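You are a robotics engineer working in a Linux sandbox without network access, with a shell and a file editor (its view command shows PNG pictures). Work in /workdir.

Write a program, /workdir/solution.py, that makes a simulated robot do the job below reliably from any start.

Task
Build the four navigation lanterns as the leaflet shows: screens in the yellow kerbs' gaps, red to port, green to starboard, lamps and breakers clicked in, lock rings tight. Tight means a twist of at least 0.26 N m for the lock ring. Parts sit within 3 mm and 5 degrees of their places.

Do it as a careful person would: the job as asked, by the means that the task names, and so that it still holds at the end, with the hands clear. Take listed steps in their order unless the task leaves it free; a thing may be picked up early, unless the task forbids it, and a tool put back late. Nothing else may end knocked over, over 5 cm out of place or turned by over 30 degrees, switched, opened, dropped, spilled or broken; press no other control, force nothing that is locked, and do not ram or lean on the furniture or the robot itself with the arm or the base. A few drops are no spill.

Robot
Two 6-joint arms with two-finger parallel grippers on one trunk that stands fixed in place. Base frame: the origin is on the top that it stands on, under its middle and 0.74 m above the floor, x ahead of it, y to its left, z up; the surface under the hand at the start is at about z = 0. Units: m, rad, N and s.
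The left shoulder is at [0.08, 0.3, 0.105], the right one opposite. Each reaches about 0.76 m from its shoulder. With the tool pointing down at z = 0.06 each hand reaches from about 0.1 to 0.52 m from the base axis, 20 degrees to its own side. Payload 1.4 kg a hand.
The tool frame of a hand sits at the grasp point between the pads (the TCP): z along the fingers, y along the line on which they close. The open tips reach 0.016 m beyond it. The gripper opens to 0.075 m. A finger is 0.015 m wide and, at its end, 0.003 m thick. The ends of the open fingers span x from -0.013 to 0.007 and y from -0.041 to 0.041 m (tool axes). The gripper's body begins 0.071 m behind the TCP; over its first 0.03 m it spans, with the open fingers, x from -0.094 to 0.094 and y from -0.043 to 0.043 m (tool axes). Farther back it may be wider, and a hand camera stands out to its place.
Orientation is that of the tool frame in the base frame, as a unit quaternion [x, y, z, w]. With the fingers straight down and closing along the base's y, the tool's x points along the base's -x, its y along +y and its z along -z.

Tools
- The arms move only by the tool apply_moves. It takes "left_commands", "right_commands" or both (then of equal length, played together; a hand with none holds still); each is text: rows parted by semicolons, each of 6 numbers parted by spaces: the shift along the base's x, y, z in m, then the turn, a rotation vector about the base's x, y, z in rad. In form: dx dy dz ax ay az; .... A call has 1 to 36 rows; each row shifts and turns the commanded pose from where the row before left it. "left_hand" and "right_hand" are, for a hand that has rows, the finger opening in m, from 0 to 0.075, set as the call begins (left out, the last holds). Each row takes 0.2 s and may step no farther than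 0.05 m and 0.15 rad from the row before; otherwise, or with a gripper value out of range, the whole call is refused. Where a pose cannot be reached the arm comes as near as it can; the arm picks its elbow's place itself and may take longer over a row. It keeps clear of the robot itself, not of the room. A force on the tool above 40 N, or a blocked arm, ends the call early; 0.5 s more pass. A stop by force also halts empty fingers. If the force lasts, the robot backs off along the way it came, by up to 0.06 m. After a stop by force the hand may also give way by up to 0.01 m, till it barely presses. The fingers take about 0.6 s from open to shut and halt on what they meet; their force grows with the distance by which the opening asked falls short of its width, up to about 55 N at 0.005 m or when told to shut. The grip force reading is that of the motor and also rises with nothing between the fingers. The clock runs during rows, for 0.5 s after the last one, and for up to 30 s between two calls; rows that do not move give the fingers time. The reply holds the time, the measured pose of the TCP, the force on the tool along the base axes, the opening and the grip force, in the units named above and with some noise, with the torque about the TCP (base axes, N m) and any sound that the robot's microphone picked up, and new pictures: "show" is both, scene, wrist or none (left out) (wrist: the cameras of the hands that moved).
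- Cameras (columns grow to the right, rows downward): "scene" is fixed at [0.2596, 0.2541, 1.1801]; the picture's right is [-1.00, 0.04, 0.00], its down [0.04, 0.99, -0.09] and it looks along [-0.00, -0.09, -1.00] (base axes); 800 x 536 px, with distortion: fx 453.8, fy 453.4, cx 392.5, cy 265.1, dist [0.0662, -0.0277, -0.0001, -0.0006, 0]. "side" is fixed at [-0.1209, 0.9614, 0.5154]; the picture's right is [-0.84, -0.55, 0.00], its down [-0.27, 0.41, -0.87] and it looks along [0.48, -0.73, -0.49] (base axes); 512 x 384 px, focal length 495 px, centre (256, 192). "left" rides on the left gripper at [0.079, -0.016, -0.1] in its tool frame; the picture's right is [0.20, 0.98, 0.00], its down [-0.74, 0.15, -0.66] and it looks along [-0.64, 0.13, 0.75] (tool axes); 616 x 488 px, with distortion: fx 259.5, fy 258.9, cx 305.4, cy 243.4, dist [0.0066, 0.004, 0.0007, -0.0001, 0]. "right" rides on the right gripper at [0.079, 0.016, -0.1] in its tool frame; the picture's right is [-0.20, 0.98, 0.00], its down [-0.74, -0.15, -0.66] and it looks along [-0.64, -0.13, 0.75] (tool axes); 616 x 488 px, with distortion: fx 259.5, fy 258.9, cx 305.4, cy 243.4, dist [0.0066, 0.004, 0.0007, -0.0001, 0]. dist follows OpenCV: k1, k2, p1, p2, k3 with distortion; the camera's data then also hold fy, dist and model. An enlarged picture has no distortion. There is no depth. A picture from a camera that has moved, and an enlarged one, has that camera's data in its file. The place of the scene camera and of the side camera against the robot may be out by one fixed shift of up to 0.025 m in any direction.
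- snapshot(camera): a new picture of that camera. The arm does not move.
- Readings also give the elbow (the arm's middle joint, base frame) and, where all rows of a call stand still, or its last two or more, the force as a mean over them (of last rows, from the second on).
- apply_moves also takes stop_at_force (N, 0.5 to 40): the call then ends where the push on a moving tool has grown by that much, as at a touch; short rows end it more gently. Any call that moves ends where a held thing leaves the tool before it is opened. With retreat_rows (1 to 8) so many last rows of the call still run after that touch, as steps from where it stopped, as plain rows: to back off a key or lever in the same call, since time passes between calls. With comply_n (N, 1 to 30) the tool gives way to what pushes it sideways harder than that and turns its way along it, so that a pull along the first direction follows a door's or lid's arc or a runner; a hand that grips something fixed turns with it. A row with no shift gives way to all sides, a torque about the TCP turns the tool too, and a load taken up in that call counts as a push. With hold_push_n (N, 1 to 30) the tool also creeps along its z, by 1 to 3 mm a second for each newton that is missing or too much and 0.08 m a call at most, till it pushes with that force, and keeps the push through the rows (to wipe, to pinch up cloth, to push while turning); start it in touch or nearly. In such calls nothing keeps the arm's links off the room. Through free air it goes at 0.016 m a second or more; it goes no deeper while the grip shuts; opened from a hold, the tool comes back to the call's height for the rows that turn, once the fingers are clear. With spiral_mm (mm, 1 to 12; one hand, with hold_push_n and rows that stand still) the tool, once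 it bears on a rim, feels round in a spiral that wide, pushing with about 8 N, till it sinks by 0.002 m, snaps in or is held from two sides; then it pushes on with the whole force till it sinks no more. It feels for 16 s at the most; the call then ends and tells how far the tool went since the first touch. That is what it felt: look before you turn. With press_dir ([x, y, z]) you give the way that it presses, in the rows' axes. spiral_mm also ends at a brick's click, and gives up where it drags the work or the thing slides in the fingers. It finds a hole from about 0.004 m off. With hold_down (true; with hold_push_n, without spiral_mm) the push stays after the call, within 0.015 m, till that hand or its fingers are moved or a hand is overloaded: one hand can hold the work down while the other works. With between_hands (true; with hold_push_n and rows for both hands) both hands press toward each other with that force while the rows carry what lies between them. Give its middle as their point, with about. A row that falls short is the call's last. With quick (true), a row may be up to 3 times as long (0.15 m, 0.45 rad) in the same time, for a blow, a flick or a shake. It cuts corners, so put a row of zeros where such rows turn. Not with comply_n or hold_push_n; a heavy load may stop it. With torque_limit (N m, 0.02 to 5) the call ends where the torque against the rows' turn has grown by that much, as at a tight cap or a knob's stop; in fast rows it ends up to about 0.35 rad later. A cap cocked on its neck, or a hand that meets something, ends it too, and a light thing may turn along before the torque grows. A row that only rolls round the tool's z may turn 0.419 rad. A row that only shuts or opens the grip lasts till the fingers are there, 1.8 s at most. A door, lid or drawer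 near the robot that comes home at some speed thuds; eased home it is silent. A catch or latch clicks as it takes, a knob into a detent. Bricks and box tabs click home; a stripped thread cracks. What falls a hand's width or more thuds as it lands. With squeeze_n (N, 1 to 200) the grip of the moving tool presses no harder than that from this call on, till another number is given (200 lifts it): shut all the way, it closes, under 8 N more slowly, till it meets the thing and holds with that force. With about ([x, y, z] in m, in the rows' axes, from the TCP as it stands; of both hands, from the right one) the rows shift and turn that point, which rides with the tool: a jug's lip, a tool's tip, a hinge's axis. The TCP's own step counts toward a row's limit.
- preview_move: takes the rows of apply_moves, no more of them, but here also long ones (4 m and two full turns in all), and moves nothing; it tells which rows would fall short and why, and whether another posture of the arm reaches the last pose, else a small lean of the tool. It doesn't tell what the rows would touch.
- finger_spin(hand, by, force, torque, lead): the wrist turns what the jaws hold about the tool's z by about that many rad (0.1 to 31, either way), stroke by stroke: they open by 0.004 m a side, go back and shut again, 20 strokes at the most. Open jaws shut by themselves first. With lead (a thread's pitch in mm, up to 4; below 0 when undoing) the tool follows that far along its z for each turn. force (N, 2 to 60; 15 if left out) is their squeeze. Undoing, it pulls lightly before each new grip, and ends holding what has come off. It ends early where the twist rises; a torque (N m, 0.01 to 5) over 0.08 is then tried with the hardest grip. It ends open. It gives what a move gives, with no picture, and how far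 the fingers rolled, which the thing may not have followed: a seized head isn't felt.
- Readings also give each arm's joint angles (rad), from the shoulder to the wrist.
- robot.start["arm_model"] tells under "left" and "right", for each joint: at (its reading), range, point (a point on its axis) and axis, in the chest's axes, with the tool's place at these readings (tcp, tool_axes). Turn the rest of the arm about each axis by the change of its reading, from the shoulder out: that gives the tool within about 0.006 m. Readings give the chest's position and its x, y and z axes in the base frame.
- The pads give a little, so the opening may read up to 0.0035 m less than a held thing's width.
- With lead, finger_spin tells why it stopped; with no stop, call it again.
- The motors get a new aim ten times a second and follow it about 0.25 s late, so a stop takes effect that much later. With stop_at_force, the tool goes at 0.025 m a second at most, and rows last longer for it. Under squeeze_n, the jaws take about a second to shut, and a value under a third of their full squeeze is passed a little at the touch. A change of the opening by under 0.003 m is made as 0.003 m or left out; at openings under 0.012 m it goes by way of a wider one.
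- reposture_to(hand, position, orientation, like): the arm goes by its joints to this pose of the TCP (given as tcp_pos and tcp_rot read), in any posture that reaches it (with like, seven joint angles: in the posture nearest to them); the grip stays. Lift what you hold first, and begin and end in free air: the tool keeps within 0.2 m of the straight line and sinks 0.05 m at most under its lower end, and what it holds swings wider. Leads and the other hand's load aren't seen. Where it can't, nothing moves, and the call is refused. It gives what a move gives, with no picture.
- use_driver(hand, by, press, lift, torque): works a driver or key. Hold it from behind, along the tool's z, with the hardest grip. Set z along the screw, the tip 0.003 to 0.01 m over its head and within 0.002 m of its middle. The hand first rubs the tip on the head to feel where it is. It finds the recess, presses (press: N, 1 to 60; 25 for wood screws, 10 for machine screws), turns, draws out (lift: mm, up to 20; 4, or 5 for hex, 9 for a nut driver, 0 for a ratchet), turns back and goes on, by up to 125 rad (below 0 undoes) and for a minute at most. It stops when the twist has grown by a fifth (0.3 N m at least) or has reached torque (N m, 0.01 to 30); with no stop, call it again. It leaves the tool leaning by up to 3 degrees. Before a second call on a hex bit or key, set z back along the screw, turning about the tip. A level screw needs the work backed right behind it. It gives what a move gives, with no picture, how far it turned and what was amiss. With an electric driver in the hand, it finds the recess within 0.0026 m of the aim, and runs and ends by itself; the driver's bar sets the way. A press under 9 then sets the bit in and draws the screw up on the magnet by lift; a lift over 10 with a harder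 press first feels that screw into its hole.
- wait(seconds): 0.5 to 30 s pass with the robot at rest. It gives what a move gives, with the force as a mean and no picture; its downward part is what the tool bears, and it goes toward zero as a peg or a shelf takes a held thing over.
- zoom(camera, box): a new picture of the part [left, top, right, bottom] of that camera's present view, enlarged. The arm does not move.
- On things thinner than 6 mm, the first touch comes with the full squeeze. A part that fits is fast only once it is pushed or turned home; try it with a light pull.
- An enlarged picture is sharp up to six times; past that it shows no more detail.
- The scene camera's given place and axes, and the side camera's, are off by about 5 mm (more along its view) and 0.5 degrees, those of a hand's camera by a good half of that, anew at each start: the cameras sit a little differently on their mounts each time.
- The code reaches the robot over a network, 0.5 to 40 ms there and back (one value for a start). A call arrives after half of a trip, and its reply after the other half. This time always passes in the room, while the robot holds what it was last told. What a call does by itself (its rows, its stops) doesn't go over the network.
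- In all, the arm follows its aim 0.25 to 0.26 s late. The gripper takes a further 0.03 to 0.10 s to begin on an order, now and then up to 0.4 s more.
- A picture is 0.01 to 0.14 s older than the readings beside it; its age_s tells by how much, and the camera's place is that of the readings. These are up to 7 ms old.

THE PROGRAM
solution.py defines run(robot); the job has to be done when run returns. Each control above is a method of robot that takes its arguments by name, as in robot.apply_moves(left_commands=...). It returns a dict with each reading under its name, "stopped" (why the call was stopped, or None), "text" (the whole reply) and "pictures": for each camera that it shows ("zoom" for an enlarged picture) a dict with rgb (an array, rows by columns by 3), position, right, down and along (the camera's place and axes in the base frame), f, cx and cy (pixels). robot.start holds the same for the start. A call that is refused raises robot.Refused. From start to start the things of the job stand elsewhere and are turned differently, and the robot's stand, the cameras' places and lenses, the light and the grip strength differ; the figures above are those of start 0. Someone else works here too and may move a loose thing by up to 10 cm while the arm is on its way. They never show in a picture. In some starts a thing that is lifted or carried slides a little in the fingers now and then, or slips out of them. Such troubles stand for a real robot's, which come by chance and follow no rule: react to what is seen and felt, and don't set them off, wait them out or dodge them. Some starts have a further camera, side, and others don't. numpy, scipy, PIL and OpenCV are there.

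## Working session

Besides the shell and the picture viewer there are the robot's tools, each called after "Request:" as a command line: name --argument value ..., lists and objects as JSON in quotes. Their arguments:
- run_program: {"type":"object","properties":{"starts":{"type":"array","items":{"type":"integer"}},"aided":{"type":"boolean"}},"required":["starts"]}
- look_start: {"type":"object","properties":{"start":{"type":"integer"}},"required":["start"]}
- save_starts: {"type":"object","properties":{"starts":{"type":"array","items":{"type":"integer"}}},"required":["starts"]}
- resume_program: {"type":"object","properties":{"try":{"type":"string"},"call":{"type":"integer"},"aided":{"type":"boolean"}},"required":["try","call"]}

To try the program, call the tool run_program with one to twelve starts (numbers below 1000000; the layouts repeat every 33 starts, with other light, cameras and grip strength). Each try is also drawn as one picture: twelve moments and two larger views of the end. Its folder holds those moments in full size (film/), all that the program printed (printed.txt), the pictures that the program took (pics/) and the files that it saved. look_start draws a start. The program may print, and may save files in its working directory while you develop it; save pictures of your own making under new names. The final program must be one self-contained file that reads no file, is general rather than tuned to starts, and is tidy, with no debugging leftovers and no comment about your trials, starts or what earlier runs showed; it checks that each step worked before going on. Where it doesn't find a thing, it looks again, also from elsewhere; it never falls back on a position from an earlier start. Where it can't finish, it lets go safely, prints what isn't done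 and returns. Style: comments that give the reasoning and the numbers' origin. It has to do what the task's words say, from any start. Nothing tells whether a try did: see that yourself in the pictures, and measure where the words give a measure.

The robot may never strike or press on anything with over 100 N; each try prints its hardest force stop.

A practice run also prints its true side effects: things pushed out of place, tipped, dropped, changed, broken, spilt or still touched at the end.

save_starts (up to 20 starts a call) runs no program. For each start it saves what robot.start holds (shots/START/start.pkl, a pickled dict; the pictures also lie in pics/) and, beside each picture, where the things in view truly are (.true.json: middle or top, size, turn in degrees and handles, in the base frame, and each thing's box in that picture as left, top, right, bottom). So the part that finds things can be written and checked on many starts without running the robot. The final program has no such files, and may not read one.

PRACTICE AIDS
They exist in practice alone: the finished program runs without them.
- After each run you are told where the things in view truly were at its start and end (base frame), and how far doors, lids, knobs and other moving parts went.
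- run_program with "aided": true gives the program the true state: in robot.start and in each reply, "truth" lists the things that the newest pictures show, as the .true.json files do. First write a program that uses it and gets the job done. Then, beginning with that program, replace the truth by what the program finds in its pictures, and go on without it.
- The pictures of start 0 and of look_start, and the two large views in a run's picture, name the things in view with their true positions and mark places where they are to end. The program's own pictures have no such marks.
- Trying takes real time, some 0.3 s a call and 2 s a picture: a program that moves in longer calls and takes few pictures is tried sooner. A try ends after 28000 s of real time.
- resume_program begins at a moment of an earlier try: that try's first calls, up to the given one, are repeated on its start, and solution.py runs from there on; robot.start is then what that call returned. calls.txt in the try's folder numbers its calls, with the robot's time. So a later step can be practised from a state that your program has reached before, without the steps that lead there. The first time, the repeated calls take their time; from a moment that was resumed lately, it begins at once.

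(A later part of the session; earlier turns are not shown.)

```bash
cd /workdir && cat src/i_job.py && cat x0.py x1.py build.py
```

```text
# ------------------------------------------------------------------------------------------------------- the job

STATIONS = ('port', 'masthead', 'stern', 'starboard')


class Seat:
    """Where a part belongs. Heights are those of the part's underside over the bench, in mm.

    It comes down from `clear`, can hang up on some `rims`, comes to rest at `rests`, and is pressed or screwed on from
    there to `home`. It passes the first rim best a little `aside`, along its own x.
    """

    def __init__(self, station, kind, colour, clear, rims, rests, home, x=0.0, heading=0.0, aside=0.0):
        self.station, self.kind, self.colour = station, kind, colour
        self.on_bar = shift(x, STATION_Y[station], rests * MM) @ turn(2, heading)
        self.rise, self.sink, self.aside = (clear - rests) * MM, (rests - home) * MM, aside * MM
        self.rims = (np.array(rims) - rests) * MM
        self.part, self.snapped, self.done = None, False, False
        self.turned, self.higher = 0.0, 2 * MM  # how far a lock ring has been screwed on, and how high it is held

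    def __str__(self):
        return f'{STATIONS[self.station]} {self.kind.name}'


def leaflet_steps():
    """The leaflet's five steps, each with its four seats from port to starboard."""
    stations, facing = range(4), KERBS[:, 0] + np.pi
    return [[Seat(k, LAMPS, 'white', 50, [41.2], 28, 26) for k in stations],
            [Seat(k, SCREENS[sort], colour, 75, [41.2], 35.8, 35.8, heading=facing[k], aside=0.8 if sort == 1 else 0.2)
             for k, sort, colour in zip(stations, (0, 1, 2, 0), ('black', 'blue', 'grey', 'black'))],
            # A lens has most play round a screen when it is aimed toward the screen's middle.
            [Seat(k, LENSES, colour, 79, [71.8, 41.2], 35.8, 35.8, heading=facing[k], aside=aside)
             for k, colour, aside in zip(stations, ('red', 'clear', 'clear', 'green'), (0.4, 4, 0.6, 0.4))],
            [Seat(k, RINGS, 'black', 93, [75], 33, 29) for k in stations],
            [Seat(k, BREAKERS, colour, 40, [29.9], 23.4, 22.4, x=HOLDER_X)
             for k, colour in enumerate(('purple', 'red', 'orange', 'purple'))]]


class Job:
    # Each try is aimed this far along the hand's camera's line of sight, where a picture tells least.
    AIMS = np.array([0, -1.2, 1.2, 0, -2.5, 2.5]) * MM
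    THREAD_PITCH, THREAD = 2 * MM, 4 * np.pi  # a ring is home after two turns
    # A free-running ring reads up to 0.18 N m from the joints' friction, so this reading means 0.37 N m or more.
    TIGHT = 0.55

    def __init__(self, robot):
        self.rig, self.bench = Rig(robot), Bench()
        self.arms = left, right = [Arm(self.rig, side) for side in FOOT]
        left.other, right.other = right, left
        self.survey = Survey(self.rig, self.bench, self.arms)
        self.hands = Hands(self.arms, self.bench, self.survey)
        self.steps = leaflet_steps()
        self.seats = [seat for step in self.steps for seat in step]

    def prepare(self):
        for arm in self.arms:
            arm.swing([np.r_[arm.joints()[0], FOLDED], arm.parked])  # back and up, over everything
        self.survey.find_bar()
        for arm in self.arms:  # as far aside as the room allows, now that it is known
            any(self.bench.has_room(arm, q) and self.bench.try_swing(arm, q) for q in map(arm.turned_out, (1.0, 0.8, 0.6)))
        if self.survey.find_bar() < 0.6:
            raise Trouble('the scene camera does not show the bar')
        for arm in self.arms:
            self.bench.try_swing(arm.other, arm.other.parked)
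            self.bench.calibrate(arm)
        self.survey.search(len(self.seats))

    def build(self):
        for number, step in enumerate(self.steps):
            for _, seat in itertools.product(range(8), step):
                # Nothing goes on a lantern that lacks an earlier part; the breakers stand apart.
                ready = seat.kind is BREAKERS or number == 0 or self.steps[number - 1][seat.station].done
                if ready and not seat.done:
                    self.attempt(seat)

    def attempt(self, seat):
        if DEBUG: print(f'== {seat} t={self.rig.readings["clock"]:.0f} cpu={time.process_time():.0f}')
        self.rig.snapped = seat.snapped
        try:
            if seat.part is None:
                self.bring(seat)
            if seat.kind is RINGS:
                self.screw(seat)
            elif seat.sink:
                self.click(seat)
            seat.done = True
        except Trouble as trouble:
            print(f'{seat}: {trouble}')
            seat.snapped = self.rig.snapped
            self.clear_hands()
            if len(self.survey.sure_parts()) < len(self.seats):
                self.survey.search(len(self.seats))

    def clear_hands(self):
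        """Lifts the hands off the work and sets down what they hold."""
        for arm, first in itertools.product(self.arms, (True, False, False, False)):
            try:
                if not arm.still_holds() and arm.opening == 0:
                    arm.follow([arm.tool()])
                    arm.set_fingers(free_opening(arm.read('gripper_width')))
                if first and arm.tool()[2, 3] < 0.1:
                    arm.lift(min(0.1 - arm.tool()[2, 3], 0.06))
                if arm.still_holds():
                    self.hands.put_aside(arm)
            except Trouble as trouble:
                print(trouble)

    def bring(self, seat):
        """Fetches the handiest part of the right sort, by way of other grips if need be, and puts it in its seat."""
        goal = Place(self.bench.bar @ seat.on_bar, seat.rise, on_bar=True)
        for _ in range(5):
            self.survey.check()
            routes = {part: self.hands.route(part, goal) for part in self.bench.loose(seat.kind, seat.colour)}
            if not routes:
                raise Trouble('the part is not to be seen')
            part = min(routes, key=lambda part: cost_of(routes[part]) + 20 * (part.score <= SURE))
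            if not np.isfinite(cost_of(routes[part])):
                part = min(routes, key=lambda part: part.tried)
                part.tried += 1
                self.hands.free(part)
                continue
            transfer = routes[part][0]
            if DEBUG: route_note(part, routes[part])
            arm = self.hands.pick(part, transfer)
            if transfer.end is goal:
                return self.insert(arm, seat)
            self.hands.set_down(arm, transfer.end.pose @ part.kind.symmetries)
        raise Trouble('the part does not come within reach')

    def insert(self, arm, seat):
        """Puts the held part into its seat. Where that fails, it is lifted, measured and aimed anew."""
        pose, part = self.bench.bar @ seat.on_bar, arm.held.part
        self.hands.carry_over(arm, pose @ part.kind.symmetries, seat.rise, True)
        for along in self.AIMS:
            self.hands.measure_hold(arm)
            self.rig.snapped = False
            T = self.hands.tool_for(arm, pose)
            T = shift(*along * unit(T[:2, 0])) @ T
            if DEBUG: T = shift(*test_offset(seat)) @ T
            T = self.lower(arm, T, seat)
            if T is not None and self.held_in_seat(arm, seat):
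                width, seat.arm, seat.tool = arm.held.width, arm, T
                self.hands.release(arm, nearest_alike(part.kind, pose, T @ arm.held.pose), seat.rise)
                part.built = True
                if self.sits(arm, part):
                    seat.part = part
                    return
                self.hands.grasp(arm, part, T, seat.rise, width, free_opening(width))
            arm.lift(seat.rise + pose[2, 3] - (arm.tool() @ arm.held.pose)[2, 3])
        raise Trouble('the part does not go in')

    def lower(self, arm, T, seat):
        """Lowers the held part past each rim toward the tool pose T. Gives the pose it ends at, or None."""
        pose = self.bench.bar @ seat.on_bar
        aside = shift(*seat.aside * pose[:2, 0])
        at = aside @ raised(T, seat.rise)
        arm.settle(at, 1 * MM, tries=1)
        self.bench.sight_bar(arm)
        arm.settle(at, 0.4 * MM)
        if DEBUG: print('   over', s6(step_between(at, arm.tool())))
        for rim in [*seat.rims, 2 * MM]:
            for stop in (aside @ raised(T, rim + above) for above in (16 * MM, 9 * MM, 3.5 * MM)):
                if rim in seat.rims and at[2, 3] - stop[2, 3] > 4 * MM and arm.height_over(at) < arm.MOST_LAG:
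                    arm.glide(at, stop)
                    at = stop
            # 5 mm beyond a rim the soft arm pushes with under 3 N, too little to tip a part in the fingers.
            goal = aside @ raised(T, rim - 5 * MM)
            arm.follow(line_between(at, goal, 2.5 * MM), pause=1)
            if DEBUG: print('   down', round(rim / MM - 5, 1), s6(step_between(T, arm.tool())))
            if arm.height_over(goal) > 2.2 * MM and arm.height_over(T) > 2.7 * MM:
                if not self.feel_way(arm, goal, seat):
                    return None
                if rim < 0.02:  # this rim guides the part right into its seat
                    T = shift(*arm.tool()[:2, 3] - goal[:2, 3]) @ T
            at, aside = goal, np.eye(4)
        return T if arm.height_over(T) < 3.2 * MM else None

    @staticmethod
    def feel_way(arm, T, seat):
        """Slides a part that hangs on a rim over T round and round, pressing lightly, until it drops in.

        It begins to slide at a sideways push of about 1 N, and then 2 mm farther out for each newton more. The push
        grows so slowly that the spiral's turns lie closer together than a seat is wide. A screen is twisted, too.
        """
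        T = raised(T, arm.height_over(T))
        axis = shift(*(T @ arm.held.pose)[:3, 3])
        for first in range(0, 4 if seat.kind is BREAKERS else 8, 2):
            turns = first + np.arange(1, 17) / 8
            twists = 2.5 * DEG * (seat.kind in SCREENS) * np.sin(2 * np.pi * turns * 1.6)
            push = (0.75 + 0.15 * turns) * np.exp(2j * np.pi * turns)
            arm.push([*axis @ turn(2, twists) @ inv(axis) @ T, T, T],
                     [*np.c_[push.real, push.imag, np.full(16, -1.7)], -2.5 * UP, -3 * UP])
            if DEBUG: print('   feel', first, s6(step_between(T, arm.tool())))
            if arm.height_over(T) < -2.5 * MM:
                return True
        return False

    def held_in_seat(self, arm, seat):
        """Whether the part is down in its seat; on a rim it may have slid or tipped in the fingers instead."""
        self.bench.sight_bar(arm)
        self.hands.measure_hold(arm)
        stands, pose = arm.tool() @ arm.held.pose, self.bench.bar @ seat.on_bar
        if DEBUG: print('   in seat', s6(step_between(nearest_alike(arm.held.part.kind, pose, stands), stands)))
        high = carry(stands, arm.held.shape.middle)[2] - carry(pose, arm.held.shape.middle)[2]
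        foot = min(carry(stands, [(0, 0, 0), (0, 0, arm.held.shape.height)]), key=lambda end: end[2])
        aside = (foot - pose[:3, 3]) @ arm.tool()[:3, 1]  # across the camera's line of sight, where a picture tells most
        return high < 3.5 * MM and abs(aside) < (1.8 if seat.kind is BREAKERS else 3) * MM

    def sits(self, arm, part):
        """Whether a part on the bar is seen in its place."""
        for _ in range(2):
            view = arm.look(padded(part.shape, part.pose, 1.3))
            arm.cover_hand(view)
            hidden = lambda P: self.bench.hides(P, part)
            aside = slid(view, part.pose, best_shift(view, part.shape, part.pose, 5 * MM, hidden)[1], part.middle(), False)
            fits = [fit_closely(view, part.shape, start, shift(*part.middle()),
                                [1.5 * MM, 1.5 * MM, 3 * MM, 2 * DEG, 2 * DEG, 6 * DEG], hidden, part.pose)
                    for start in (part.pose, raised(part.pose, 5 * MM), aside)]
            fit = max(fits, key=lambda fit: fit.support - 0.05 * (fit is fits[1]))
            if DEBUG: note('seated', view, part.shape, fit, part.pose, hidden, more=[round(f.support, 2) for f in fits])
            moved = np.linalg.norm(carry(fit.pose, part.shape.middle) - part.middle())
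            spin = 0 if part.kind.round else step_between(part.pose, fit.pose)[5]
            # The edges of an empty holder alone give a breaker's fit up to 0.5.
            farthest, most_spin = (2.7, 4) if part.kind in SCREENS else (3.2, 10)  # the others' seats leave no play
            if (fit.support > (0.58 if part.kind is BREAKERS else POOR_FIT) and moved < farthest * MM
                    and abs(spin) < most_spin * DEG):
                return True
            self.bench.sight_bar(arm)
        return False

    def best_press(self, seat):
        """The arm and the tool pose for pressing on a part's top: upright, and as near as may be to where a hand is."""
        top = raised(self.bench.bar @ seat.on_bar, seat.part.shape.height)
        turned = [*top @ SPINS @ DOWN, *top @ SPINS @ turn(1, 15 * DEG) @ DOWN, *top @ SPINS @ turn(1, -15 * DEG) @ DOWN]
        tools, options = np.array([tips_on(T, top[:3, 3]) for T in [seat.tool, *turned]]), []
        for arm in self.arms:
            away = np.array([np.linalg.norm(step_between(arm.tool(), T)[3:]) for T in tools])
            costs = (grip_costs(arm, tools, 4 * MM, 0.02, self.bench.obstacles(seat.part), True) + 2 * (arm is not seat.arm)
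                     + ((np.pi - lean_of(tools)) / (8 * DEG)) ** 2 + 1.5 * (away > 4 * DEG) + 0.3 * away)
            if seat.kind is BREAKERS:  # the two tips should stand side by side along its narrow top
                costs += 4 * (tools[:, :3, 1] @ top[:3, 0]) ** 2
            options.append((costs.min(), arm, tools[costs.argmin()]))
        cost, arm, T = min(options, key=lambda option: option[0])
        if not np.isfinite(cost):
            raise Trouble('no arm can press the part in')
        return arm, T

    def click(self, seat):
        """Presses a lamp or a breaker home with the fingers' tips, harder and harder until it snaps."""
        if not self.rig.snapped:
            arm, T = self.best_press(seat)
            if not 5 * MM < arm.height_over(T) < 0.05 or np.linalg.norm(step_between(arm.tool(), T)[[0, 1, 3, 4, 5]]
                                                                       / [0.03, 0.03, 0.07, 0.07, 0.07]) > 1:
                self.hands.travel(arm, T, 0.02)
                self.bench.sight_bar(arm)
            arm.set_fingers(4 * MM, 200)
            arm.settle(raised(T, 8 * MM), 0.6 * MM)
            arm.follow([raised(T, 5 * MM), raised(T, 2 * MM), T])
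            force, slid_off = 0, False
            # They snap at 16 to 26 N, and the robot stops by itself at 40 N.
            while not (self.rig.snapped or slid_off) and force < 44 and arm.read('ft_force')[2] < 32:
                force, before = max(force + 4, 12), force
                arm.push([T] * 4, -np.outer(np.linspace(before, force, 5)[1:], UP))
                slid_off = np.linalg.norm(step_between(T, arm.tool())[:3]) > 7 * MM
                if DEBUG: print('   press', force, s6(step_between(T, arm.tool())), arm.read('ft_force'))
            arm.push([T] * 4, -np.outer(np.linspace(force, 0, 5)[1:], UP))
            arm.lift(0.02)
            if not self.rig.snapped:
                arm.shunned.append(T)
                self.take_stock(arm, seat)
                raise Trouble('the part does not click in')
        seat.part.pose = raised(seat.part.pose, -seat.sink)

    def take_stock(self, arm, seat):
        """After a failure at a seat: forgets its part if that is no longer there."""
        arm.set_fingers(FULLY_OPEN / 2)
        if not self.sits(arm, seat.part):
            self.bench.forget(seat.part)
            seat.part = None

    def best_stroke(self, seat):
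        """The arm, the grip and the first and last heading of the longest clockwise stroke round a ring."""
        grips, obstacles = RINGS.grips.pose[:5], self.bench.obstacles(seat.part)
        tools, options = (self.bench.bar @ seat.on_bar @ SPINS)[None] @ grips[:, None], []
        for arm in self.arms:
            low, high = (grip_costs(arm, tools, 0.07, rise, obstacles, True) for rise in (5 * MM, seat.rise))
            for half in (4, 3, 2, 1):  # in steps of 15 degrees
                costs = np.max([high] + [np.roll(low, k, axis=1) for k in range(-half, half + 1)], axis=0) + 16 / half
                grip, middle = np.unravel_index(costs.argmin(), costs.shape)
                options.append((costs.min() + 2 * (arm is not seat.arm), arm, grips[grip],
                                (middle + half) * 15 * DEG, (middle - half) * 15 * DEG))
        cost, *stroke = min(options, key=lambda option: option[0])
        if DEBUG: print('   stroke', round(cost, 1), stroke[0].side, round(180 - lean_of(stroke[1]) / DEG), np.array(stroke[2:]) / DEG)
        if not np.isfinite(cost):
            raise Trouble('no arm can turn the ring')
        return stroke

    def screw(self, seat):
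        """Screws a lock ring down, stroke by stroke, until the twist shows it tight."""
        arm, grip, first, last = self.best_stroke(seat)

        def tool_at(heading, lower=0.0):
            sunk = min(seat.turned / (2 * np.pi) * self.THREAD_PITCH, seat.sink)
            return raised(self.bench.bar @ seat.on_bar, seat.higher - sunk - lower) @ turn(2, heading) @ grip

        def turn_to(start, end, lower):
            arm.follow([tool_at(a, lower) for a in np.linspace(start, end, 2 + int(abs(end - start) / 0.125))[1:]])

        heading = (first + last) / 2
        self.hands.travel(arm, tool_at(heading), seat.rise, 0.07)
        self.bench.sight_bar(arm)
        if arm.descend(tool_at(heading), seat.rise) > 5 * MM:
            raise Trouble('the fingers came down on something')
        twist, stiff, squeeze, limit = 0.0, 0.0, 24, seat.turned + 1.75 * self.THREAD
        while twist < self.TIGHT and seat.turned < limit:
            turn_to(heading, first, 0)
            heading, slipped = first, 0.0
            found = arm.set_fingers(0, squeeze)
            if abs(found - RINGS.grips.width[0]) > 4 * MM:
                raise Trouble('the fingers missed the ring')
            while twist < self.TIGHT and heading > last + 1e-3 and slipped < 20 * DEG:
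                # The twist rises within 10 degrees, and fingers that slip much farther would walk off the ring.
                step = min(20 * DEG if stiff < 0.25 else 4 * DEG, heading - last)
                turn_to(heading, heading - step, 2 * MM)
                heading, seat.turned, twist = heading - step, seat.turned + step, arm.read('moment')[2]
                slipped, stiff = slipped + step * (twist > 0.25), max(twist, stiff - 0.03)
                if DEBUG: print(f'   turn {seat.turned / DEG:.0f} {twist:.2f}', s6(step_between(tool_at(heading), arm.tool())), arm.read('ft_force'), found)
            squeeze += 8 * (slipped >= 20 * DEG)
            arm.follow([arm.tool()])
            arm.set_fingers(0.07)
            if stiff > 0.3 and seat.turned < self.THREAD - 100 * DEG and seat.higher < 6 * MM:
                twist, stiff, squeeze, seat.higher = 0.0, 0.0, 24, seat.higher + 2.5 * MM  # the fingers rub on the foot
        turn_to(heading, (first + last) / 2, 0)
        arm.lift(seat.rise)
        if twist < self.TIGHT:
            raise Trouble('the ring does not take the thread')
        seat.part.pose = raised(self.bench.bar @ seat.on_bar, -seat.sink)
        self.sits(arm, seat.part)

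    def leave(self):
        self.clear_hands()
        for arm in self.arms:
            self.bench.try_swing(arm, arm.parked)


def run(robot):
    job = Job(robot)
    if DEBUG: JOB.append(job)
    try:
        job.prepare()
        if DEBUG: dump(job)
        job.build()
    except (Trouble, robot.Refused) as trouble:
        print(f'Giving up: {trouble}')
    if job.bench.bar is not None:
        job.leave()
    undone = [str(seat) for seat in job.seats if not seat.done]
    print(f'Not done: {", ".join(undone)}.' if undone else 'All four lanterns are built.')
import pickle, time, os
np.set_printoptions(precision=1,suppress=True,linewidth=190,floatmode='fixed')
def s6(s): return np.r_[s[:3]/MM,s[3:]/DEG]
DEBUG=True
SHOWN=[0];JOB=[];CALLS=[0]
def note(tag,view,shape,fit,expected,hidden=None,keep=True,frame=None,more=''):
    SHOWN[0]+=1
    m=shift(*shape.middle) if hasattr(shape,'middle') else inv(expected)@view.tool
    if frame is None: d=step_between(expected@m,fit.pose@m)
    else: d=six_of(inv(frame)@fit.pose@inv(expected)@frame)
    print('  ',tag,f'#{SHOWN[0]} c{CALLS[0]}',round(fit.support,2),fit.count,s6(d),more)
    if keep:
        im=(255*(view.rgb[:,:,::-1]/255.)**.7).astype(np.uint8)
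        for p in outline_in(view,shape,fit.pose,hidden)[1]: cv2.circle(im,tuple(np.round(p).astype(int)),1,(0,255,0),-1)
        cv2.imwrite(f'fit{SHOWN[0]:03d}_{tag}.jpg',im)
    if tag in('hold','seated','locate'):
        pickle.dump(dict(pose=view.pose,tool=view.tool,opening=view.opening,focal=view.focal,centre=view.centre,dist=view.dist,fit=fit.pose,expected=expected,call=CALLS[0],
            shape=[k for k,v in globals().items() if v is shape][0],jpg=cv2.imencode('.jpg',view.rgb,[cv2.IMWRITE_JPEG_QUALITY,95])[1]),open(f'fit{SHOWN[0]:03d}.pkl','wb'))
def heard(reply):
    CALLS[0]+=1
    for l in reply['text'].split('\n'):
        if l.startswith(('heard','stopped')) or 'reach' in l: print(f'   !! c{CALLS[0]}',l[:200])
def route_note(part,R):
    print('  ',part,f'{part.score:.2f}',part.middle()/MM,[('LR'[t.arm],round(180-lean_of(t.takes)/DEG),round(180-lean_of(t.puts)/DEG),round(t.grip.width/MM),float(round(t.grip.doubt,1)),float(round(min(t.cost,999),1)),*map(int,t.end.pose[:2,3]/MM)) for t in R])
def survey_note(S,view,maps):
    SHOWN[0]+=1;P=S.bench.loose()
    print('   survey',f'#{SHOWN[0]} c{CALLS[0]}',view.camera,len(S.sure_parts()),len(S.bench.parts),[f'{p} {p.score:.2f}' for p in P if p.score<.68])
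    im=view.rgb[:,:,::-1].copy();im[view.covered>0]//=2
    for p in P:
        for a in outline_in(view,p.shape,p.pose)[1]: cv2.circle(im,tuple(np.round(a).astype(int)),1,(0,255,0),-1)
        cv2.putText(im,f'{p.colour[:3]} {p.kind.name[:4]} {p.score:.2f}',tuple(np.round(view.project(p.middle())).astype(int)-40),0,len(im)/2300,(0,255,255),2)
    k=min(1,1400/im.shape[1]);cv2.imwrite(f'fit{SHOWN[0]:03d}_survey.jpg',cv2.resize(im,None,fx=k,fy=k,interpolation=cv2.INTER_AREA))
def dump(job,name='state.pkl'):
    b=job.bench;S=job.survey
    pickle.dump(dict(bar=b.bar,parts=[(p.kind.name,p.colour,p.pose,p.score,p.built) for p in b.parts],leaflet=S.leaflet,seen=S.seen,wooden=S.wooden,strange=S.strange,correction=S.correction,
        arms=[(a.errors,a.mount,a.given_mount) for a in job.arms]),open(name,'wb'))
import builtins
_LOG=[]
def print(*a,**k):
    if not os.path.exists('/workdir/dev.py') or 'NOLOG' not in globals():
        if not _LOG: _LOG.append(open('log.txt','w'))
        builtins.print(*a,file=_LOG[0],flush=True)
        if not(a and str(a[0]).startswith(('Not done','All four','Giving','SUM'))): return
    builtins.print(*a,**k)
OFFSET=[np.zeros(2)]
def test_offset(seat): return OFFSET[0]
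def run(robot):
    job = Job(robot);JOB.append(job);job.prepare();dump(job)
    print('SUM',len(job.survey.sure_parts()),[(str(p),round(p.score,2),p.middle()/MM) for p in job.bench.parts if p.score<.75],job.rig.readings['clock'])
    job.survey.check()
    print('SUM',len(job.survey.sure_parts()),job.rig.readings['clock'])
import glob,sys
src=''.join(open(f).read() for f in sorted(glob.glob('/workdir/src/[a-y]_*.py')))
for f in sys.argv[1:]: src+='\n\n'+open(f).read()
open('/workdir/solution.py','w').write(src)
compile(src,'solution.py','exec')
```

```bash
cd /workdir && cat src/h_hands.py src/f_bench.py
```

```text
# ------------------------------------------------------------------------------------------------------ handling

LOOK_RISE = 0.035  # from this far over its grip, the hand's camera sees a part clear of the fingers
LEAST_RISE = 0.016  # where the arm can't go that high


def nearest_alike(kind, pose, like):
    """Of the poses in which a part looks as it does at `pose`, the one turned least from `like`."""
    if kind.round:
        return pose @ turn(2, heading_of(pose[:3, :3].T @ like[:3, 0]))
    return max(pose @ kind.symmetries, key=lambda T: np.trace(T[:3, :3].T @ like[:3, :3]))


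def padded(shape, pose, factor):
    """A shape's outline points, spread out round its middle."""
    return carry(pose, shape.middle + (shape.hull - shape.middle) * factor)


def tips_on(tool, point):
    """The pose, turned like `tool`, at which the shut fingers' lowest edge, or their flat end, is on a point."""
    ends = np.array([(FINGER_FRONT, 0, FINGER[0, 0]), (FINGER[0, 1], 0, FINGER[0, 0])])
    heights = carry(tool, ends)[:, 2]
    touching = ends[heights.argmin()] if np.ptp(heights) > MM else ends.mean(axis=0)
    return shift(*point - carry(tool, touching)) @ tool


class Hands:
    """Picks parts up and puts them down. A part that is held is not among the bench's."""

    def __init__(self, arms, bench, survey):
        self.arms, self.bench, self.survey = arms, bench, survey

    def travel(self, arm, T, rise, opening=None):
        """Takes the tool by a free way to a height over a pose, with the other arm folded away to its own side."""
        if not self.bench.try_swing(arm.other, arm.other.parked):
            raise Trouble(f'the {arm.other.side} arm is in the way')
        if opening not in (None, arm.opening):  # first, since the robot judges a way by the fingers as they are
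            arm.set_fingers(opening)
        arm.rest = np.zeros(6)
        over, at = arm.joints_for(np.array([raised(T, rise), T]))
        try:
            if not slack_of(np.array([over, at])).min() > -1 * DEG:
                raise NoWay(f'the {arm.side} arm does not reach that far')
            self.bench.swing(arm, over, [np.clip(at, JOINT_LOW, JOINT_HIGH)])
        except Trouble:
            arm.shunned.append(T)
            raise

    def place_of(self, part, obstacles):
        """Where a part lies, rated for its usual grips and, if these are awkward there, for the best odd ones too."""
        kind = part.kind
        toppled = kind is not LAMPS and lean_of(part.pose) > 30 * DEG
        start = Place(part.pose, LOOK_RISE).rate(kind, kind.grips, self.arms, obstacles)
        for rise, good_enough in ((LOOK_RISE, 0 if toppled else 3), (LEAST_RISE, 20)):
            if start.costs.min() > good_enough:
                odd = Place(part.pose, rise).rate(kind, kind.odd_grips, self.arms, obstacles)
                righting = toppled & (odd.costs < 20) & (np.abs(lean_of(odd.tools) - 135 * DEG) < 8 * DEG)
                chosen = np.union1d(odd.costs.argsort(axis=1)[:, :20], righting.nonzero()[1])
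                grips = np.r_[kind.grips, kind.odd_grips[chosen]].view(np.recarray)
                start = Place(part.pose, rise).rate(kind, grips, self.arms, obstacles)
        return start

    def route(self, part, goal):
        """The transfers that bring a part to a place, setting it down on the way where it has to be."""
        kind, obstacles = part.kind, self.bench.obstacles(part)
        start = self.place_of(part, obstacles)
        grips = start.grips
        route, relays = [Transfer(start, goal.rate(kind, grips, self.arms, obstacles))], []
        if not np.isfinite(start.costs.min() + goal.costs.min()):
            return route
        upright, lying = ([rest for rest in kind.rests if low < rest[2, 2] <= high] for low, high in ((0.9, 1), (-0.9, 0.9)))
        spots = self.bench.free_spots(part, self.arms[0])
        # A part that stands is the easier to take again, and stays where it is put.
        for batch, rests in ((spots, upright), (spots[:8], lying), (spots[8:], lying)):
            if cost_of(route) < (2 if rests is upright else 4) * Transfer.EFFORT * len(route):
                break
            for spot, rest in itertools.product(batch, rests):
                spins = SPINS[:1] if kind.round and rests is upright else SPINS[::2]
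                relays += [Place(spot @ spin @ rest, LOOK_RISE).rate(kind, grips, self.arms, obstacles) for spin in spins]
            route = cheapest_route(start, goal, relays)
        return route

    def locate(self, arm, part):
        """Corrects a resting part's pose by a close picture."""
        view = arm.look(padded(part.shape, part.pose, 1.3))
        arm.cover_hand(view)
        for other in self.bench.parts:
            ranges = [np.linalg.norm(one.middle() - view.pose[:3, 3]) for one in (other, part)]
            if 0.04 < ranges[0] < ranges[1] - 0.015:
                view.cover(carry(other.pose, other.shape.hull))
        spins = (0,) if part.kind.round and abs(part.pose[2, 2]) > 0.9 else np.array([0, -12, 12]) * DEG
        fit = fit_resting(view, part.shape, part.pose, spins, lambda P: self.bench.hides(P, part))
        if DEBUG: note('locate', view, part.shape, fit, part.pose)
        if fit.support < POOR_FIT or fit.count < 25:
            self.bench.forget(part)
            self.survey.identify(arm, part.middle())
            raise Trouble(f'the {part} is not where it was')
        part.pose, part.score = nearest_alike(part.kind, fit.pose, part.pose), 1.0

    def pick(self, part, transfer):
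        arm, rise = self.arms[transfer.arm], transfer.start.rise
        grip = inv(part.pose) @ transfer.takes
        tools = np.array([transfer.takes, raised(transfer.takes, rise)])
        roomy = robot_gap(arm, *body_balls(arm, arm.joints_for(tools), tools, FULLY_OPEN)).min() > 0.025
        self.travel(arm, transfer.takes, rise, FULLY_OPEN if roomy else transfer.grip.opening)  # wide ones hide least
        self.locate(arm, part)
        T = part.pose @ grip
        way = arm.joints_for(np.array([raised(T, rise), T]))
        if not slack_of(way).min() > -1 * DEG:
            raise NoWay(f'the {part} lies beyond the reach of that grip')
        arm.shunned.append(T)  # till the grip has worked
        if not arm.may_swing(np.clip(way, JOINT_LOW, JOINT_HIGH)):
            raise NoWay(f'the {part} lies too close to the robot for that grip')
        self.grasp(arm, part, T, rise, transfer.grip.width, transfer.grip.opening)
        arm.lift(rise)
        arm.shunned.pop()
        return arm

    def grasp(self, arm, part, T, rise, width, opening):
        """Comes down to the tool pose T and shuts the fingers on a part."""
        self.bench.forget(part)
        left = arm.descend(T, rise, opening=opening)
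        if DEBUG: print('   at grip', s6(step_between(T, arm.tool())))
        if left > 5 * MM:
            raise Trouble(f'the fingers came down on something at the {part}')
        found = arm.set_fingers(0, part.kind.squeeze)
        if DEBUG: print(f'   gripped {found / MM:.1f} of {width / MM:.1f}', arm.read('finger_force'))
        if not width - 5 * MM < found < width + 3 * MM:
            arm.set_fingers(free_opening(max(width, found)))
            raise Trouble(f'the fingers missed the {part}')
        if part.kind is LAMPS and abs(part.pose[2, 2]) < 0.5:  # one that lay askew has swung square to the fingers
            pads, skew = shift(*carry(T, PAD)), wrap(4 * (heading_of(T[:3, 1]) - heading_of(part.pose[:3, 2]))) / 4
            part.pose = pads @ turn(2, skew) @ inv(pads) @ part.pose
        pose = inv(arm.tool()) @ part.pose
        pose[1, 3] = (inv(T) @ part.pose)[1, 3]  # the fingers centre what they take
        arm.held, part.built = Hold(part, pose, found), False

    def measure_hold(self, arm):
        """Corrects the held part's pose in the fingers by a close picture; it may have slid and turned there."""
        hold = arm.held
        if not arm.still_holds():
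            raise Trouble(f'the {hold.part} slipped out of the fingers')
        view = arm.look(padded(hold.shape, arm.tool() @ hold.pose, 1.3))
        to_tool, pads, expected = inv(view.tool), view.tool @ shift(*PAD), view.tool @ hold.pose
        upright = pads @ turn(1, np.arctan2(-pads[2, 0], -pads[2, 2]))  # a part slides up or down, if at all

        def hidden(P):
            return in_fingers(carry(to_tool, P), view.opening, 0.7 * MM) | self.bench.hides(P)

        def fit_from(start, about):
            return fit_closely(view, hold.shape, start, upright,
                               [1.5 * MM, 0.5 * MM, 2.5 * MM, 1.5 * DEG, 4 * DEG, 3 * DEG], hidden, about)

        # A picture tells little along its line of sight, so one fit built on another would drift along it.
        best = fit_from(expected, view.tool @ hold.taken)
        merit = best.support + 0.05
        for angle in (0, -12, 12, -25, 25):
            if best.support < GOOD_FIT + 0.1 * (angle == 0):
                T = pads @ turn(1, angle * DEG) @ inv(pads) @ expected
                T = slid(view, T, best_shift(view, hold.shape, T, 12 * MM, hidden)[1], pads[:3, 3], False)
                fit = fit_from(T, T)
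                if fit.support - 0.15 * (angle != 0) > max(merit, 0.35):  # a turn is rare, and needs clear evidence
                    best, merit, hold.taken = fit, fit.support - 0.15 * (angle != 0), to_tool @ T
        if DEBUG: note('hold', view, hold.shape, best, expected, hidden, frame=pads)
        if best.support > 0.35:
            hold.pose = to_tool @ best.pose

    def tool_for(self, arm, pose):
        """The tool's pose, close to its present turn, that puts the held part at `pose`."""
        return nearest_alike(arm.held.part.kind, pose, arm.tool() @ arm.held.pose) @ inv(arm.held.pose)

    def carry_over(self, arm, poses, rise, on_bar, extra=0.0):
        """Takes the held part over the handiest of some poses, each with an `extra` cost; gives that pose."""
        for _ in range(4):
            tools = poses @ inv(arm.held.pose)
            costs = extra + grip_costs(arm, tools, free_opening(arm.held.width, 7 * MM), rise, self.bench.obstacles(),
                                       on_bar, lenient=True)
            best = np.unravel_index(costs.argmin(), costs.shape)
            if not np.isfinite(costs[best]):
                break
            try:
                self.travel(arm, tools[best], rise)
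                return poses[best]
            except NoWay as trouble:
                print(trouble)
        raise Trouble(f'the {arm.held.part} is not held in a way that lets it be put there')

    def release(self, arm, pose, rise):
        """Lets go of a part that has come to rest. The load comes off first, or the soft arm would spring down."""
        part = arm.held.part
        arm.follow([arm.tool()])
        arm.set_fingers(free_opening(arm.held.width))
        arm.held, part.pose, part.score = None, pose, 1.0
        self.bench.parts.append(part)
        arm.lift(rise)

    def set_down(self, arm, poses, extra=0.0):
        """Stands the held part on the bench in the handiest of some poses."""
        pose = self.carry_over(arm, poses, LOOK_RISE, False, extra)
        self.measure_hold(arm)
        T = self.tool_for(arm, pose)
        left = arm.descend(raised(T, -2 * MM), LOOK_RISE)
        if DEBUG: print('   set down', s6(step_between(T, arm.tool())))
        if left > 10 * MM:
            arm.shunned.append(T)
            raise Trouble(f'something lies where the {arm.held.part} was to go')
        self.release(arm, T @ arm.held.pose, LOOK_RISE)

    def put_aside(self, arm):
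        """Sets the held part down wherever the arm best can: at rest if it may be, else just as it is held."""
        hold, kind = arm.held, arm.held.part.kind
        rests = kind.rests + [resting(hold.shape, DOWN @ hold.pose)]
        poses = np.array(self.bench.free_spots(hold.part, arm))[:, None, None] @ SPINS[:, None] @ np.array(rests)
        order = 0.1 * np.arange(len(poses))[:, None, None]
        self.set_down(arm, poses, np.r_[[4 - 4 * rest[2, 2] for rest in kind.rests], 15] + order)

    def free(self, part):
        """Makes a part that no hand can take easier to get at: moves a neighbour away, or else rakes a ring in."""
        apart = lambda pose: np.linalg.norm(pose[:3, 3] - part.middle())
        for other in sorted(self.bench.loose(), key=lambda other: apart(other.pose))[:5]:
            if (other is not part and other.kind is not BREAKERS and apart(other.pose) < 0.18
                    and np.isfinite(self.place_of(part, self.bench.obstacles(part, other)).costs.min())):
                for spot in [spot for spot in self.bench.free_spots(other, self.arms[0]) if apart(spot) > 0.2][:2]:
                    route = self.route(other, Place(spot @ other.kind.rests[0], LOOK_RISE))
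                    if np.isfinite(cost_of(route)):
                        return self.set_down(self.pick(other, route[0]), route[0].end.pose @ other.kind.symmetries)
        if part.kind is not RINGS:
            raise Trouble('no arm can bring the part there')
        arm, stroke = self.best_rake(part)
        self.travel(arm, stroke[0], LEAST_RISE, 0.0)
        self.locate(arm, part)
        self.rake(part, *self.best_rake(part, arm))

    def best_rake(self, part, arm=None):
        """The arm and the tool's poses with which the shut fingers, their tips in a ring, draw it to a better place.

        Rolled by a right angle the hand has its camera aside, so it can lean farther out than it can for a grip. At
        the very end of the reach the tips stop short of the ring's middle, and the fingers lie on its near wall.
        An `arm` that is already over the ring keeps its roll.
        """
        obstacles, options = self.bench.obstacles(part), []
        arms, rolls = ([arm], np.sign(arm.joints()[5:]) * np.pi / 2) if arm else (self.arms, (-np.pi / 2, np.pi / 2))
        for heading, length in itertools.product(np.arange(0, 360, 20) * DEG, (0.08, 0.13, 0.18)):
            way = np.linspace(0, length, 7)[:, None] * [np.cos(heading), np.sin(heading), 0]
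            if min(obstacle.distance(part.middle() + way[1:]).min() for obstacle in obstacles) < RING.radius + 8 * MM:
                continue
            there = Place(shift(*way[-1]) @ part.pose, LOOK_RISE).rate(RINGS, RINGS.grips, self.arms, obstacles).costs.min()
            for one, roll, short in itertools.product(arms, rolls, (0, 9, 18)):
                out = (part.middle() + way - one.stand()[:3, 3]) * [1, 1, 0]
                points = part.middle() + way - short * MM * unit(out) + (0.3 * short - 2) * MM * UP
                tools = turn(2, heading_of(out))[:, None] @ turn(1, -np.arange(10, 67, 4) * DEG) @ DOWN @ turn(2, roll)
                tools[..., :3, 3] = points[:, None] - FINGER[0, 0] * tools[..., :3, 2]
                costs = grip_costs(one, tools, 0.0, LEAST_RISE, obstacles, False, lenient=one is arm)
                cost = costs.min(axis=1).max() + min(there, 40 * np.linalg.norm(out[-1])) + 10 * length + short / 4
                options.append((cost, one, tools[np.arange(len(tools)), costs.argmin(axis=1)]))
        cost, *best = min(options, key=lambda option: option[0], default=[np.inf])
        if DEBUG and np.isfinite(cost): print('   rake', round(cost, 1), best[0].side, best[1][[0, -1], :3, 3].ravel() / MM, 180 - lean_of(best[1]) / DEG, best[0].joints_for(best[1][0]) / DEG)
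        if not np.isfinite(cost):
            raise Trouble('no arm reaches the ring')
        return best

    def rake(self, part, arm, stroke):
        self.bench.forget(part)
        stroke = raised(stroke, -2 * MM)  # so that the fingers bear on the ring with a newton or so
        if arm.descend(stroke[0], LEAST_RISE) < 10 * MM:
            arm.follow([T for a, b in zip(stroke, stroke[1:]) for T in line_between(a, b, 6 * MM)], pause=1)
        arm.lift(LOOK_RISE)
        self.survey.search(len(self.survey.sure_parts()) + 1)

# ---------------------------------------------------------------------------------------------------- the bench

BAR = Bar()
# The bar is screwed to the middle of a 0.85 by 1.4 m top with a wall at its far edge. In the bar's frame:
WALL_X, SIDE_Y = 0.42, 0.75  # other furniture may stand right beside the top
IN_USE = (-0.41, 0.38, -0.68, 0.68)
CELL = 4 * MM  # of the grid that is laid over this part of it
TABS, TABS_X = Block(30, 410, 0, 3), -25 * MM  # the steel tabs at the board's ends
BOARD_CORNERS = np.array(list(itertools.product(BOARD[:2], BOARD[2:], (0, BOARD_TOP))))


def level_grid(frame, x0, x1, y0, y1, pitch):
    x, y = np.meshgrid(np.arange(x0, x1, pitch), np.arange(y0, y1, pitch), indexing='ij')
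    return carry(frame, np.stack([x, y, 0 * x], axis=-1))


def rough_bars(view):
    """Likely poses of the bar ahead of the robot, by its red-brown board round the pale lanterns and labels."""
    pitch, reach, margins = 4 * MM, 0.36, np.array([-0.11, 0.06, -0.21, 0.21])
    board = level_grid(shift(z=BOARD_TOP), *margins, pitch)
    bare = ((board[..., 0] > -0.068) & (board[..., 0] < BOARD[1]) & (np.abs(board[..., 1]) < BOARD[3])
            & ~BAR.contains(board, 3 * MM))
    found = []
    for frame in shift(0.38) @ turn(2, np.arange(-60, 61, 3) * DEG):
        pixels = view.project(level_grid(raised(frame, BOARD_TOP), *margins + reach * np.array([-1, 1, -1, 1]), pitch))
        red, green, _ = np.moveaxis(np.log(view.sample(pixels) + 5), -1, 0)
        shown = view.shows(pixels)
        # The board's red exceeds its green by 0.3 to 0.7 (log) more than that of the bench does, or 0.15 in glare.
        brown = np.clip((red - green - np.percentile((red - green)[shown], 35) - 0.05) / 0.15, 0, 1) * shown
        scores = cv2.matchTemplate(brown.astype(np.float32), np.where(bare, 1, -0.7).astype(np.float32), cv2.TM_CCORR)
        for _ in range(3):
            _, score, _, (j, i) = cv2.minMaxLoc(scores)
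            cv2.circle(scores, (j, i), 20, -1e6, -1)
            found.append((score, frame @ shift(i * pitch - reach, j * pitch - reach)))
    chosen = []
    for _, pose in sorted(found, key=lambda one: -one[0]):
        if all(np.linalg.norm(pose[:3, 3] - other[:3, 3]) > 0.04 for other in chosen):
            chosen.append(pose)
    return chosen[:8]


def fit_bar_from_above(view, rough):
    return fit_pose([view], BAR, rough, rough, [8 * MM, 8 * MM, 25 * MM, 0.05 * DEG, 0.05 * DEG, 2 * DEG],
                    np.array([12, 8, 5, 3, 2, 1, 1]) * MM)


class Clutter:
    """An obstacle: the marked cells of the bench's grid, up to one height."""

    def __init__(self, bar, marked, top):
        self.inverse, self.top = inv(bar @ shift(IN_USE[0], IN_USE[2])), top
        self.away = np.minimum(cv2.distanceTransform((~marked).view(np.uint8), cv2.DIST_L2, 5) * CELL, 1)

    def distance(self, P):
        at = np.round(carry(self.inverse, P)[..., :2] / CELL).astype(int)
        i, j = np.moveaxis(np.clip(at, 0, np.array(self.away.shape) - 1), -1, 0)
        return np.hypot(self.away[i, j], np.maximum(P[..., 2] - self.top, 0))


class Bench:
    """What is known of the bench: the bar's pose, the parts, and everything else that is in the way."""

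    def __init__(self):
        self.bar = None
        self.parts, self.fixtures, self.clutter = [], [], []
        self.unseen = None  # a Clutter of the cells that no picture has shown

    def on_bar(self, station, x=0.0, z=0.0):
        return self.bar @ shift(x, STATION_Y[station], z)

    def loose(self, kind=None, colour=None):
        return [part for part in self.parts if not part.built and kind in (None, part.kind)
                and colour in (None, part.colour)]

    def forget(self, part):
        self.parts = [other for other in self.parts if other is not part]

    def obstacles(self, *without):
        x0, x1, _, y1 = BOARD
        found = [Prism(self.bar @ shift((x0 + x1) / 2), (x1 - x0) / 2, y1, 0, -0.05, BOARD_TOP),
                 Prism(self.bar @ shift(TABS_X), TABS.x, TABS.y, 0, -0.05, TABS.top)]
        for station in range(4):
            found += [Prism(self.on_bar(station), 0, 0, radius * MM, 0, top)
                      for radius, top in ((30, FOOT_TOP), (24.5, NECK_TOP), (17, COLLAR_TOP))]
            found.append(Prism(self.on_bar(station, HOLDER_X), 9 * MM, 15 * MM, 0, 0, HOLDER_TOP))
        return found + self.fixtures + self.clutter + [prism_round(part.shape, part.pose) for part in self.parts
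                                                       if part not in without]

    def hides(self, P, without=None):
        """Whether points lie in the bar or in a part that stands on it."""
        inside = BAR.contains(carry(inv(self.bar), P), -0.4 * MM)
        for part in self.parts:
            if part.built and part is not without:
                inside |= part.shape.contains(carry(inv(part.pose), P), 0)
        return inside

    def free_spots(self, part, arm):
        """Spots on the bench where a part may be set down for a new grip, the roomiest and handiest first."""
        x, y = np.meshgrid(np.arange(-0.27, 0.24, 0.015), np.arange(-0.58, 0.58, 0.015))
        spots = carry(self.bar, np.c_[x.ravel(), y.ravel(), np.full(x.size, 5 * MM)])
        ranges = np.array([np.linalg.norm(spots - foot, axis=1) for foot in FOOT.values()])
        room = np.min([obstacle.distance(spots) for obstacle in self.obstacles(part) + [self.unseen]]
                      + [obstacle.distance(spots) - 0.04 for obstacle in robot_stand(arm)], axis=0) - part.shape.radius
        # The arms are most nimble about 0.28 m from their feet; a spot that both reach is worth more.
        merit = (np.minimum(room, 0.06) - 0.15 * np.abs(ranges - 0.28).min(axis=0)
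                 + 0.02 * np.clip((0.52 - ranges.max(axis=0)) / 0.1, 0, 1))
        merit[(room < 15 * MM) | (spots[:, 0] < 0.05) | (ranges.min(axis=0) > 0.5)] = -np.inf
        chosen = []
        while len(chosen) < 24 and np.isfinite(merit.max()):
            chosen.append(spots[merit.argmax()])
            merit[np.linalg.norm(spots - chosen[-1], axis=1) < 0.06] = -np.inf
        return [shift(x, y) for x, y, _ in chosen]

    def swing(self, arm, q, beyond=(), **options):
        """Takes an arm to a posture by a free way."""
        arm.swing(free_path(arm, q, self.obstacles(), beyond), **options)

    def try_swing(self, arm, q):
        try:
            if joint_distance(arm.joints(), q) > 0.1:
                self.swing(arm, q)
            return True
        except Trouble:
            return False

    def has_room(self, arm, q):
        q = np.atleast_2d(q)
        return clearance(*body_balls(arm, q, arm.tool_at(q), FULLY_OPEN), self.obstacles()) > 0.015

    def cover_built(self, view):
        for part in self.parts:
            if part.built:
                view.cover(carry(part.pose, part.shape.hull))

    def search_bar(self, view):
        """Finds the bar in a picture from an arm that is not yet calibrated, and so up to 30 mm and 8 degrees off."""
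        eye, fits = view.pose, []
        for roll in np.array([0, -3, 3, -6, 6]) * DEG:
            start = eye @ turn(2, roll) @ inv(eye) @ self.bar
            for pixels in likely_shifts(view, BAR, start, 0.28 * view.focal[0], 3):
                pan, tilt = np.arctan(pixels / view.focal)
                T = eye @ turn(1, pan) @ turn(0, -tilt) @ inv(eye) @ start
                fits.append(self.fit_bar(view, T, 30 * MM, (12, 8, 5, 3, 2)))
        fit = max(fits, key=lambda fit: fit.support * fit.count ** 0.25)
        return self.fit_bar(view, fit.pose, 30 * MM, (8, 5, 5, 3, 3, 2, 1, 1))

    def fit_bar(self, view, start, doubt, reaches):
        return fit_pose([view], BAR, start, view.tool, [doubt / 2] * 3 + [doubt / 0.4] * 3, np.array(reaches) * MM,
                        expected=self.bar)

    def sight_bar(self, arm):
        """Takes a picture and corrects the arm's pose by the bar, if enough of that is in view."""
        view = arm.look()
        arm.cover_hand(view)
        self.cover_built(view)
        fit = self.fit_bar(view, self.bar, 4 * MM, (3, 2, 1, 1))
        if fit.support < 0.8:
            fit = max(fit, self.fit_bar(view, self.bar, 4 * MM, (8, 5, 3, 2, 1, 1)), key=lambda fit: fit.support)
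        if DEBUG: note('sight', view, BAR, fit, self.bar, keep=fit.support < 0.7)
        if fit.support > 0.55 and fit.count > 60:
            arm.take_sighting(view, self.bar @ inv(fit.pose) @ view.pose)

    def viewpoints(self, arm):
        """Postures from which the hand sees the bar well from a safe height, the most different ones first."""
        q = np.random.default_rng(0).uniform([-1.6, -0.9, 0.6, -0.3, -0.7, -1.6], [1.6, 1.1, 2.5, 1.45, 0.7, 1.6],
                                             (20000, 6))
        tools = arm.tool_at(q)
        lanterns = np.array([self.on_bar(k, HOLDER_X / 2, FOOT_TOP)[:3, 3] for k in range(4)])
        seen = carry(inv(tools @ arm.camera_in_tool()), lanterns)
        well = ((np.abs(seen[..., :2]) < seen[..., 2:] * [0.8, 0.55]).all(axis=-1)
                & (np.linalg.norm(seen, axis=-1) < 0.4)).sum(axis=1)
        range_ = np.linalg.norm(seen, axis=-1).min(axis=1)
        fit = ((well >= 2) & (tools[:, 2, 3] > 0.11) & (tools[:, 2, 3] < 0.2) & (lean_of(tools) > 130 * DEG)
               & (slack_of(q) > 5 * DEG))
        centres, radii = body_balls(arm, q[fit], tools[fit], FULLY_OPEN)
        fit[fit] = np.minimum(clearance(centres, radii + 0.02, self.obstacles()), robot_gap(arm, centres, radii) - 0.02) > 0.025
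        fit &= range_ < np.percentile(range_[fit], 20) + 0.06
        q, chosen = q[fit], [np.argmin(range_[fit] - 0.03 * well[fit])]
        for _ in range(13):
            chosen.append(np.linalg.norm(q[:, None] - q[chosen], axis=-1).min(axis=1).argmax())
        return q[chosen]

    def outlooks(self, arm, spot):
        """Postures in which the hand's camera looks past the fingers at a spot 0.2 m away, each with its cost."""
        tools = SPINS[::2, None, None] @ turn(1, np.array([0, 15, 30, 45, 60]) * DEG)[:, None] @ DOWN @ SPINS[::2]
        tools = shift(*spot) @ tools.reshape(-1, 4, 4) @ shift(z=-0.09)
        costs = grip_costs(arm, tools, FULLY_OPEN, 0.0, self.obstacles(), False)
        view, around = arm.whole_view, spot + arc(0.025, 0, 0.01)[0]
        for k in np.argsort(costs)[:min(40, np.isfinite(costs).sum())]:
            q = arm.joints_for(tools[k])
            view.pose, view.covered[:] = tools[k] @ arm.camera_in_tool(), 0
            arm.cover_body(view, q)
            yield costs[k] + 30 * np.mean(~view.shows(view.project(around))), arm, q

    def calibrate(self, arm):
        """Fits the camera's place on the hand to four views of the fingertips, and the arm's model to eight of the bar."""
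        tips, tips_found = [], False
        for q in self.viewpoints(arm):
            if len(arm.sightings) == 8 or not self.try_swing(arm, q):
                continue
            if len(tips) < 4 or not tips_found:
                tips.append(arm.look(carry(arm.tool(), OpenFingertips().points)))
                tips_found = arm.find_fingertips(tips)
            view = arm.look()
            arm.cover_hand(view)
            fit = self.search_bar(view) if len(arm.sightings) < 3 else self.fit_bar(view, self.bar, 10 * MM, (8, 5, 3, 2, 1, 1))
            if DEBUG: note('calib', view, BAR, fit, self.bar, keep=fit.support < 0.7, more=tips_found)
            if tips_found and fit.support > 0.72 and fit.count > 200:
                arm.learn(view, self.bar @ inv(fit.pose) @ view.pose)
        if len(arm.sightings) < 4:
            raise Trouble(f'the {arm.side} arm could not be calibrated on the bar')
```

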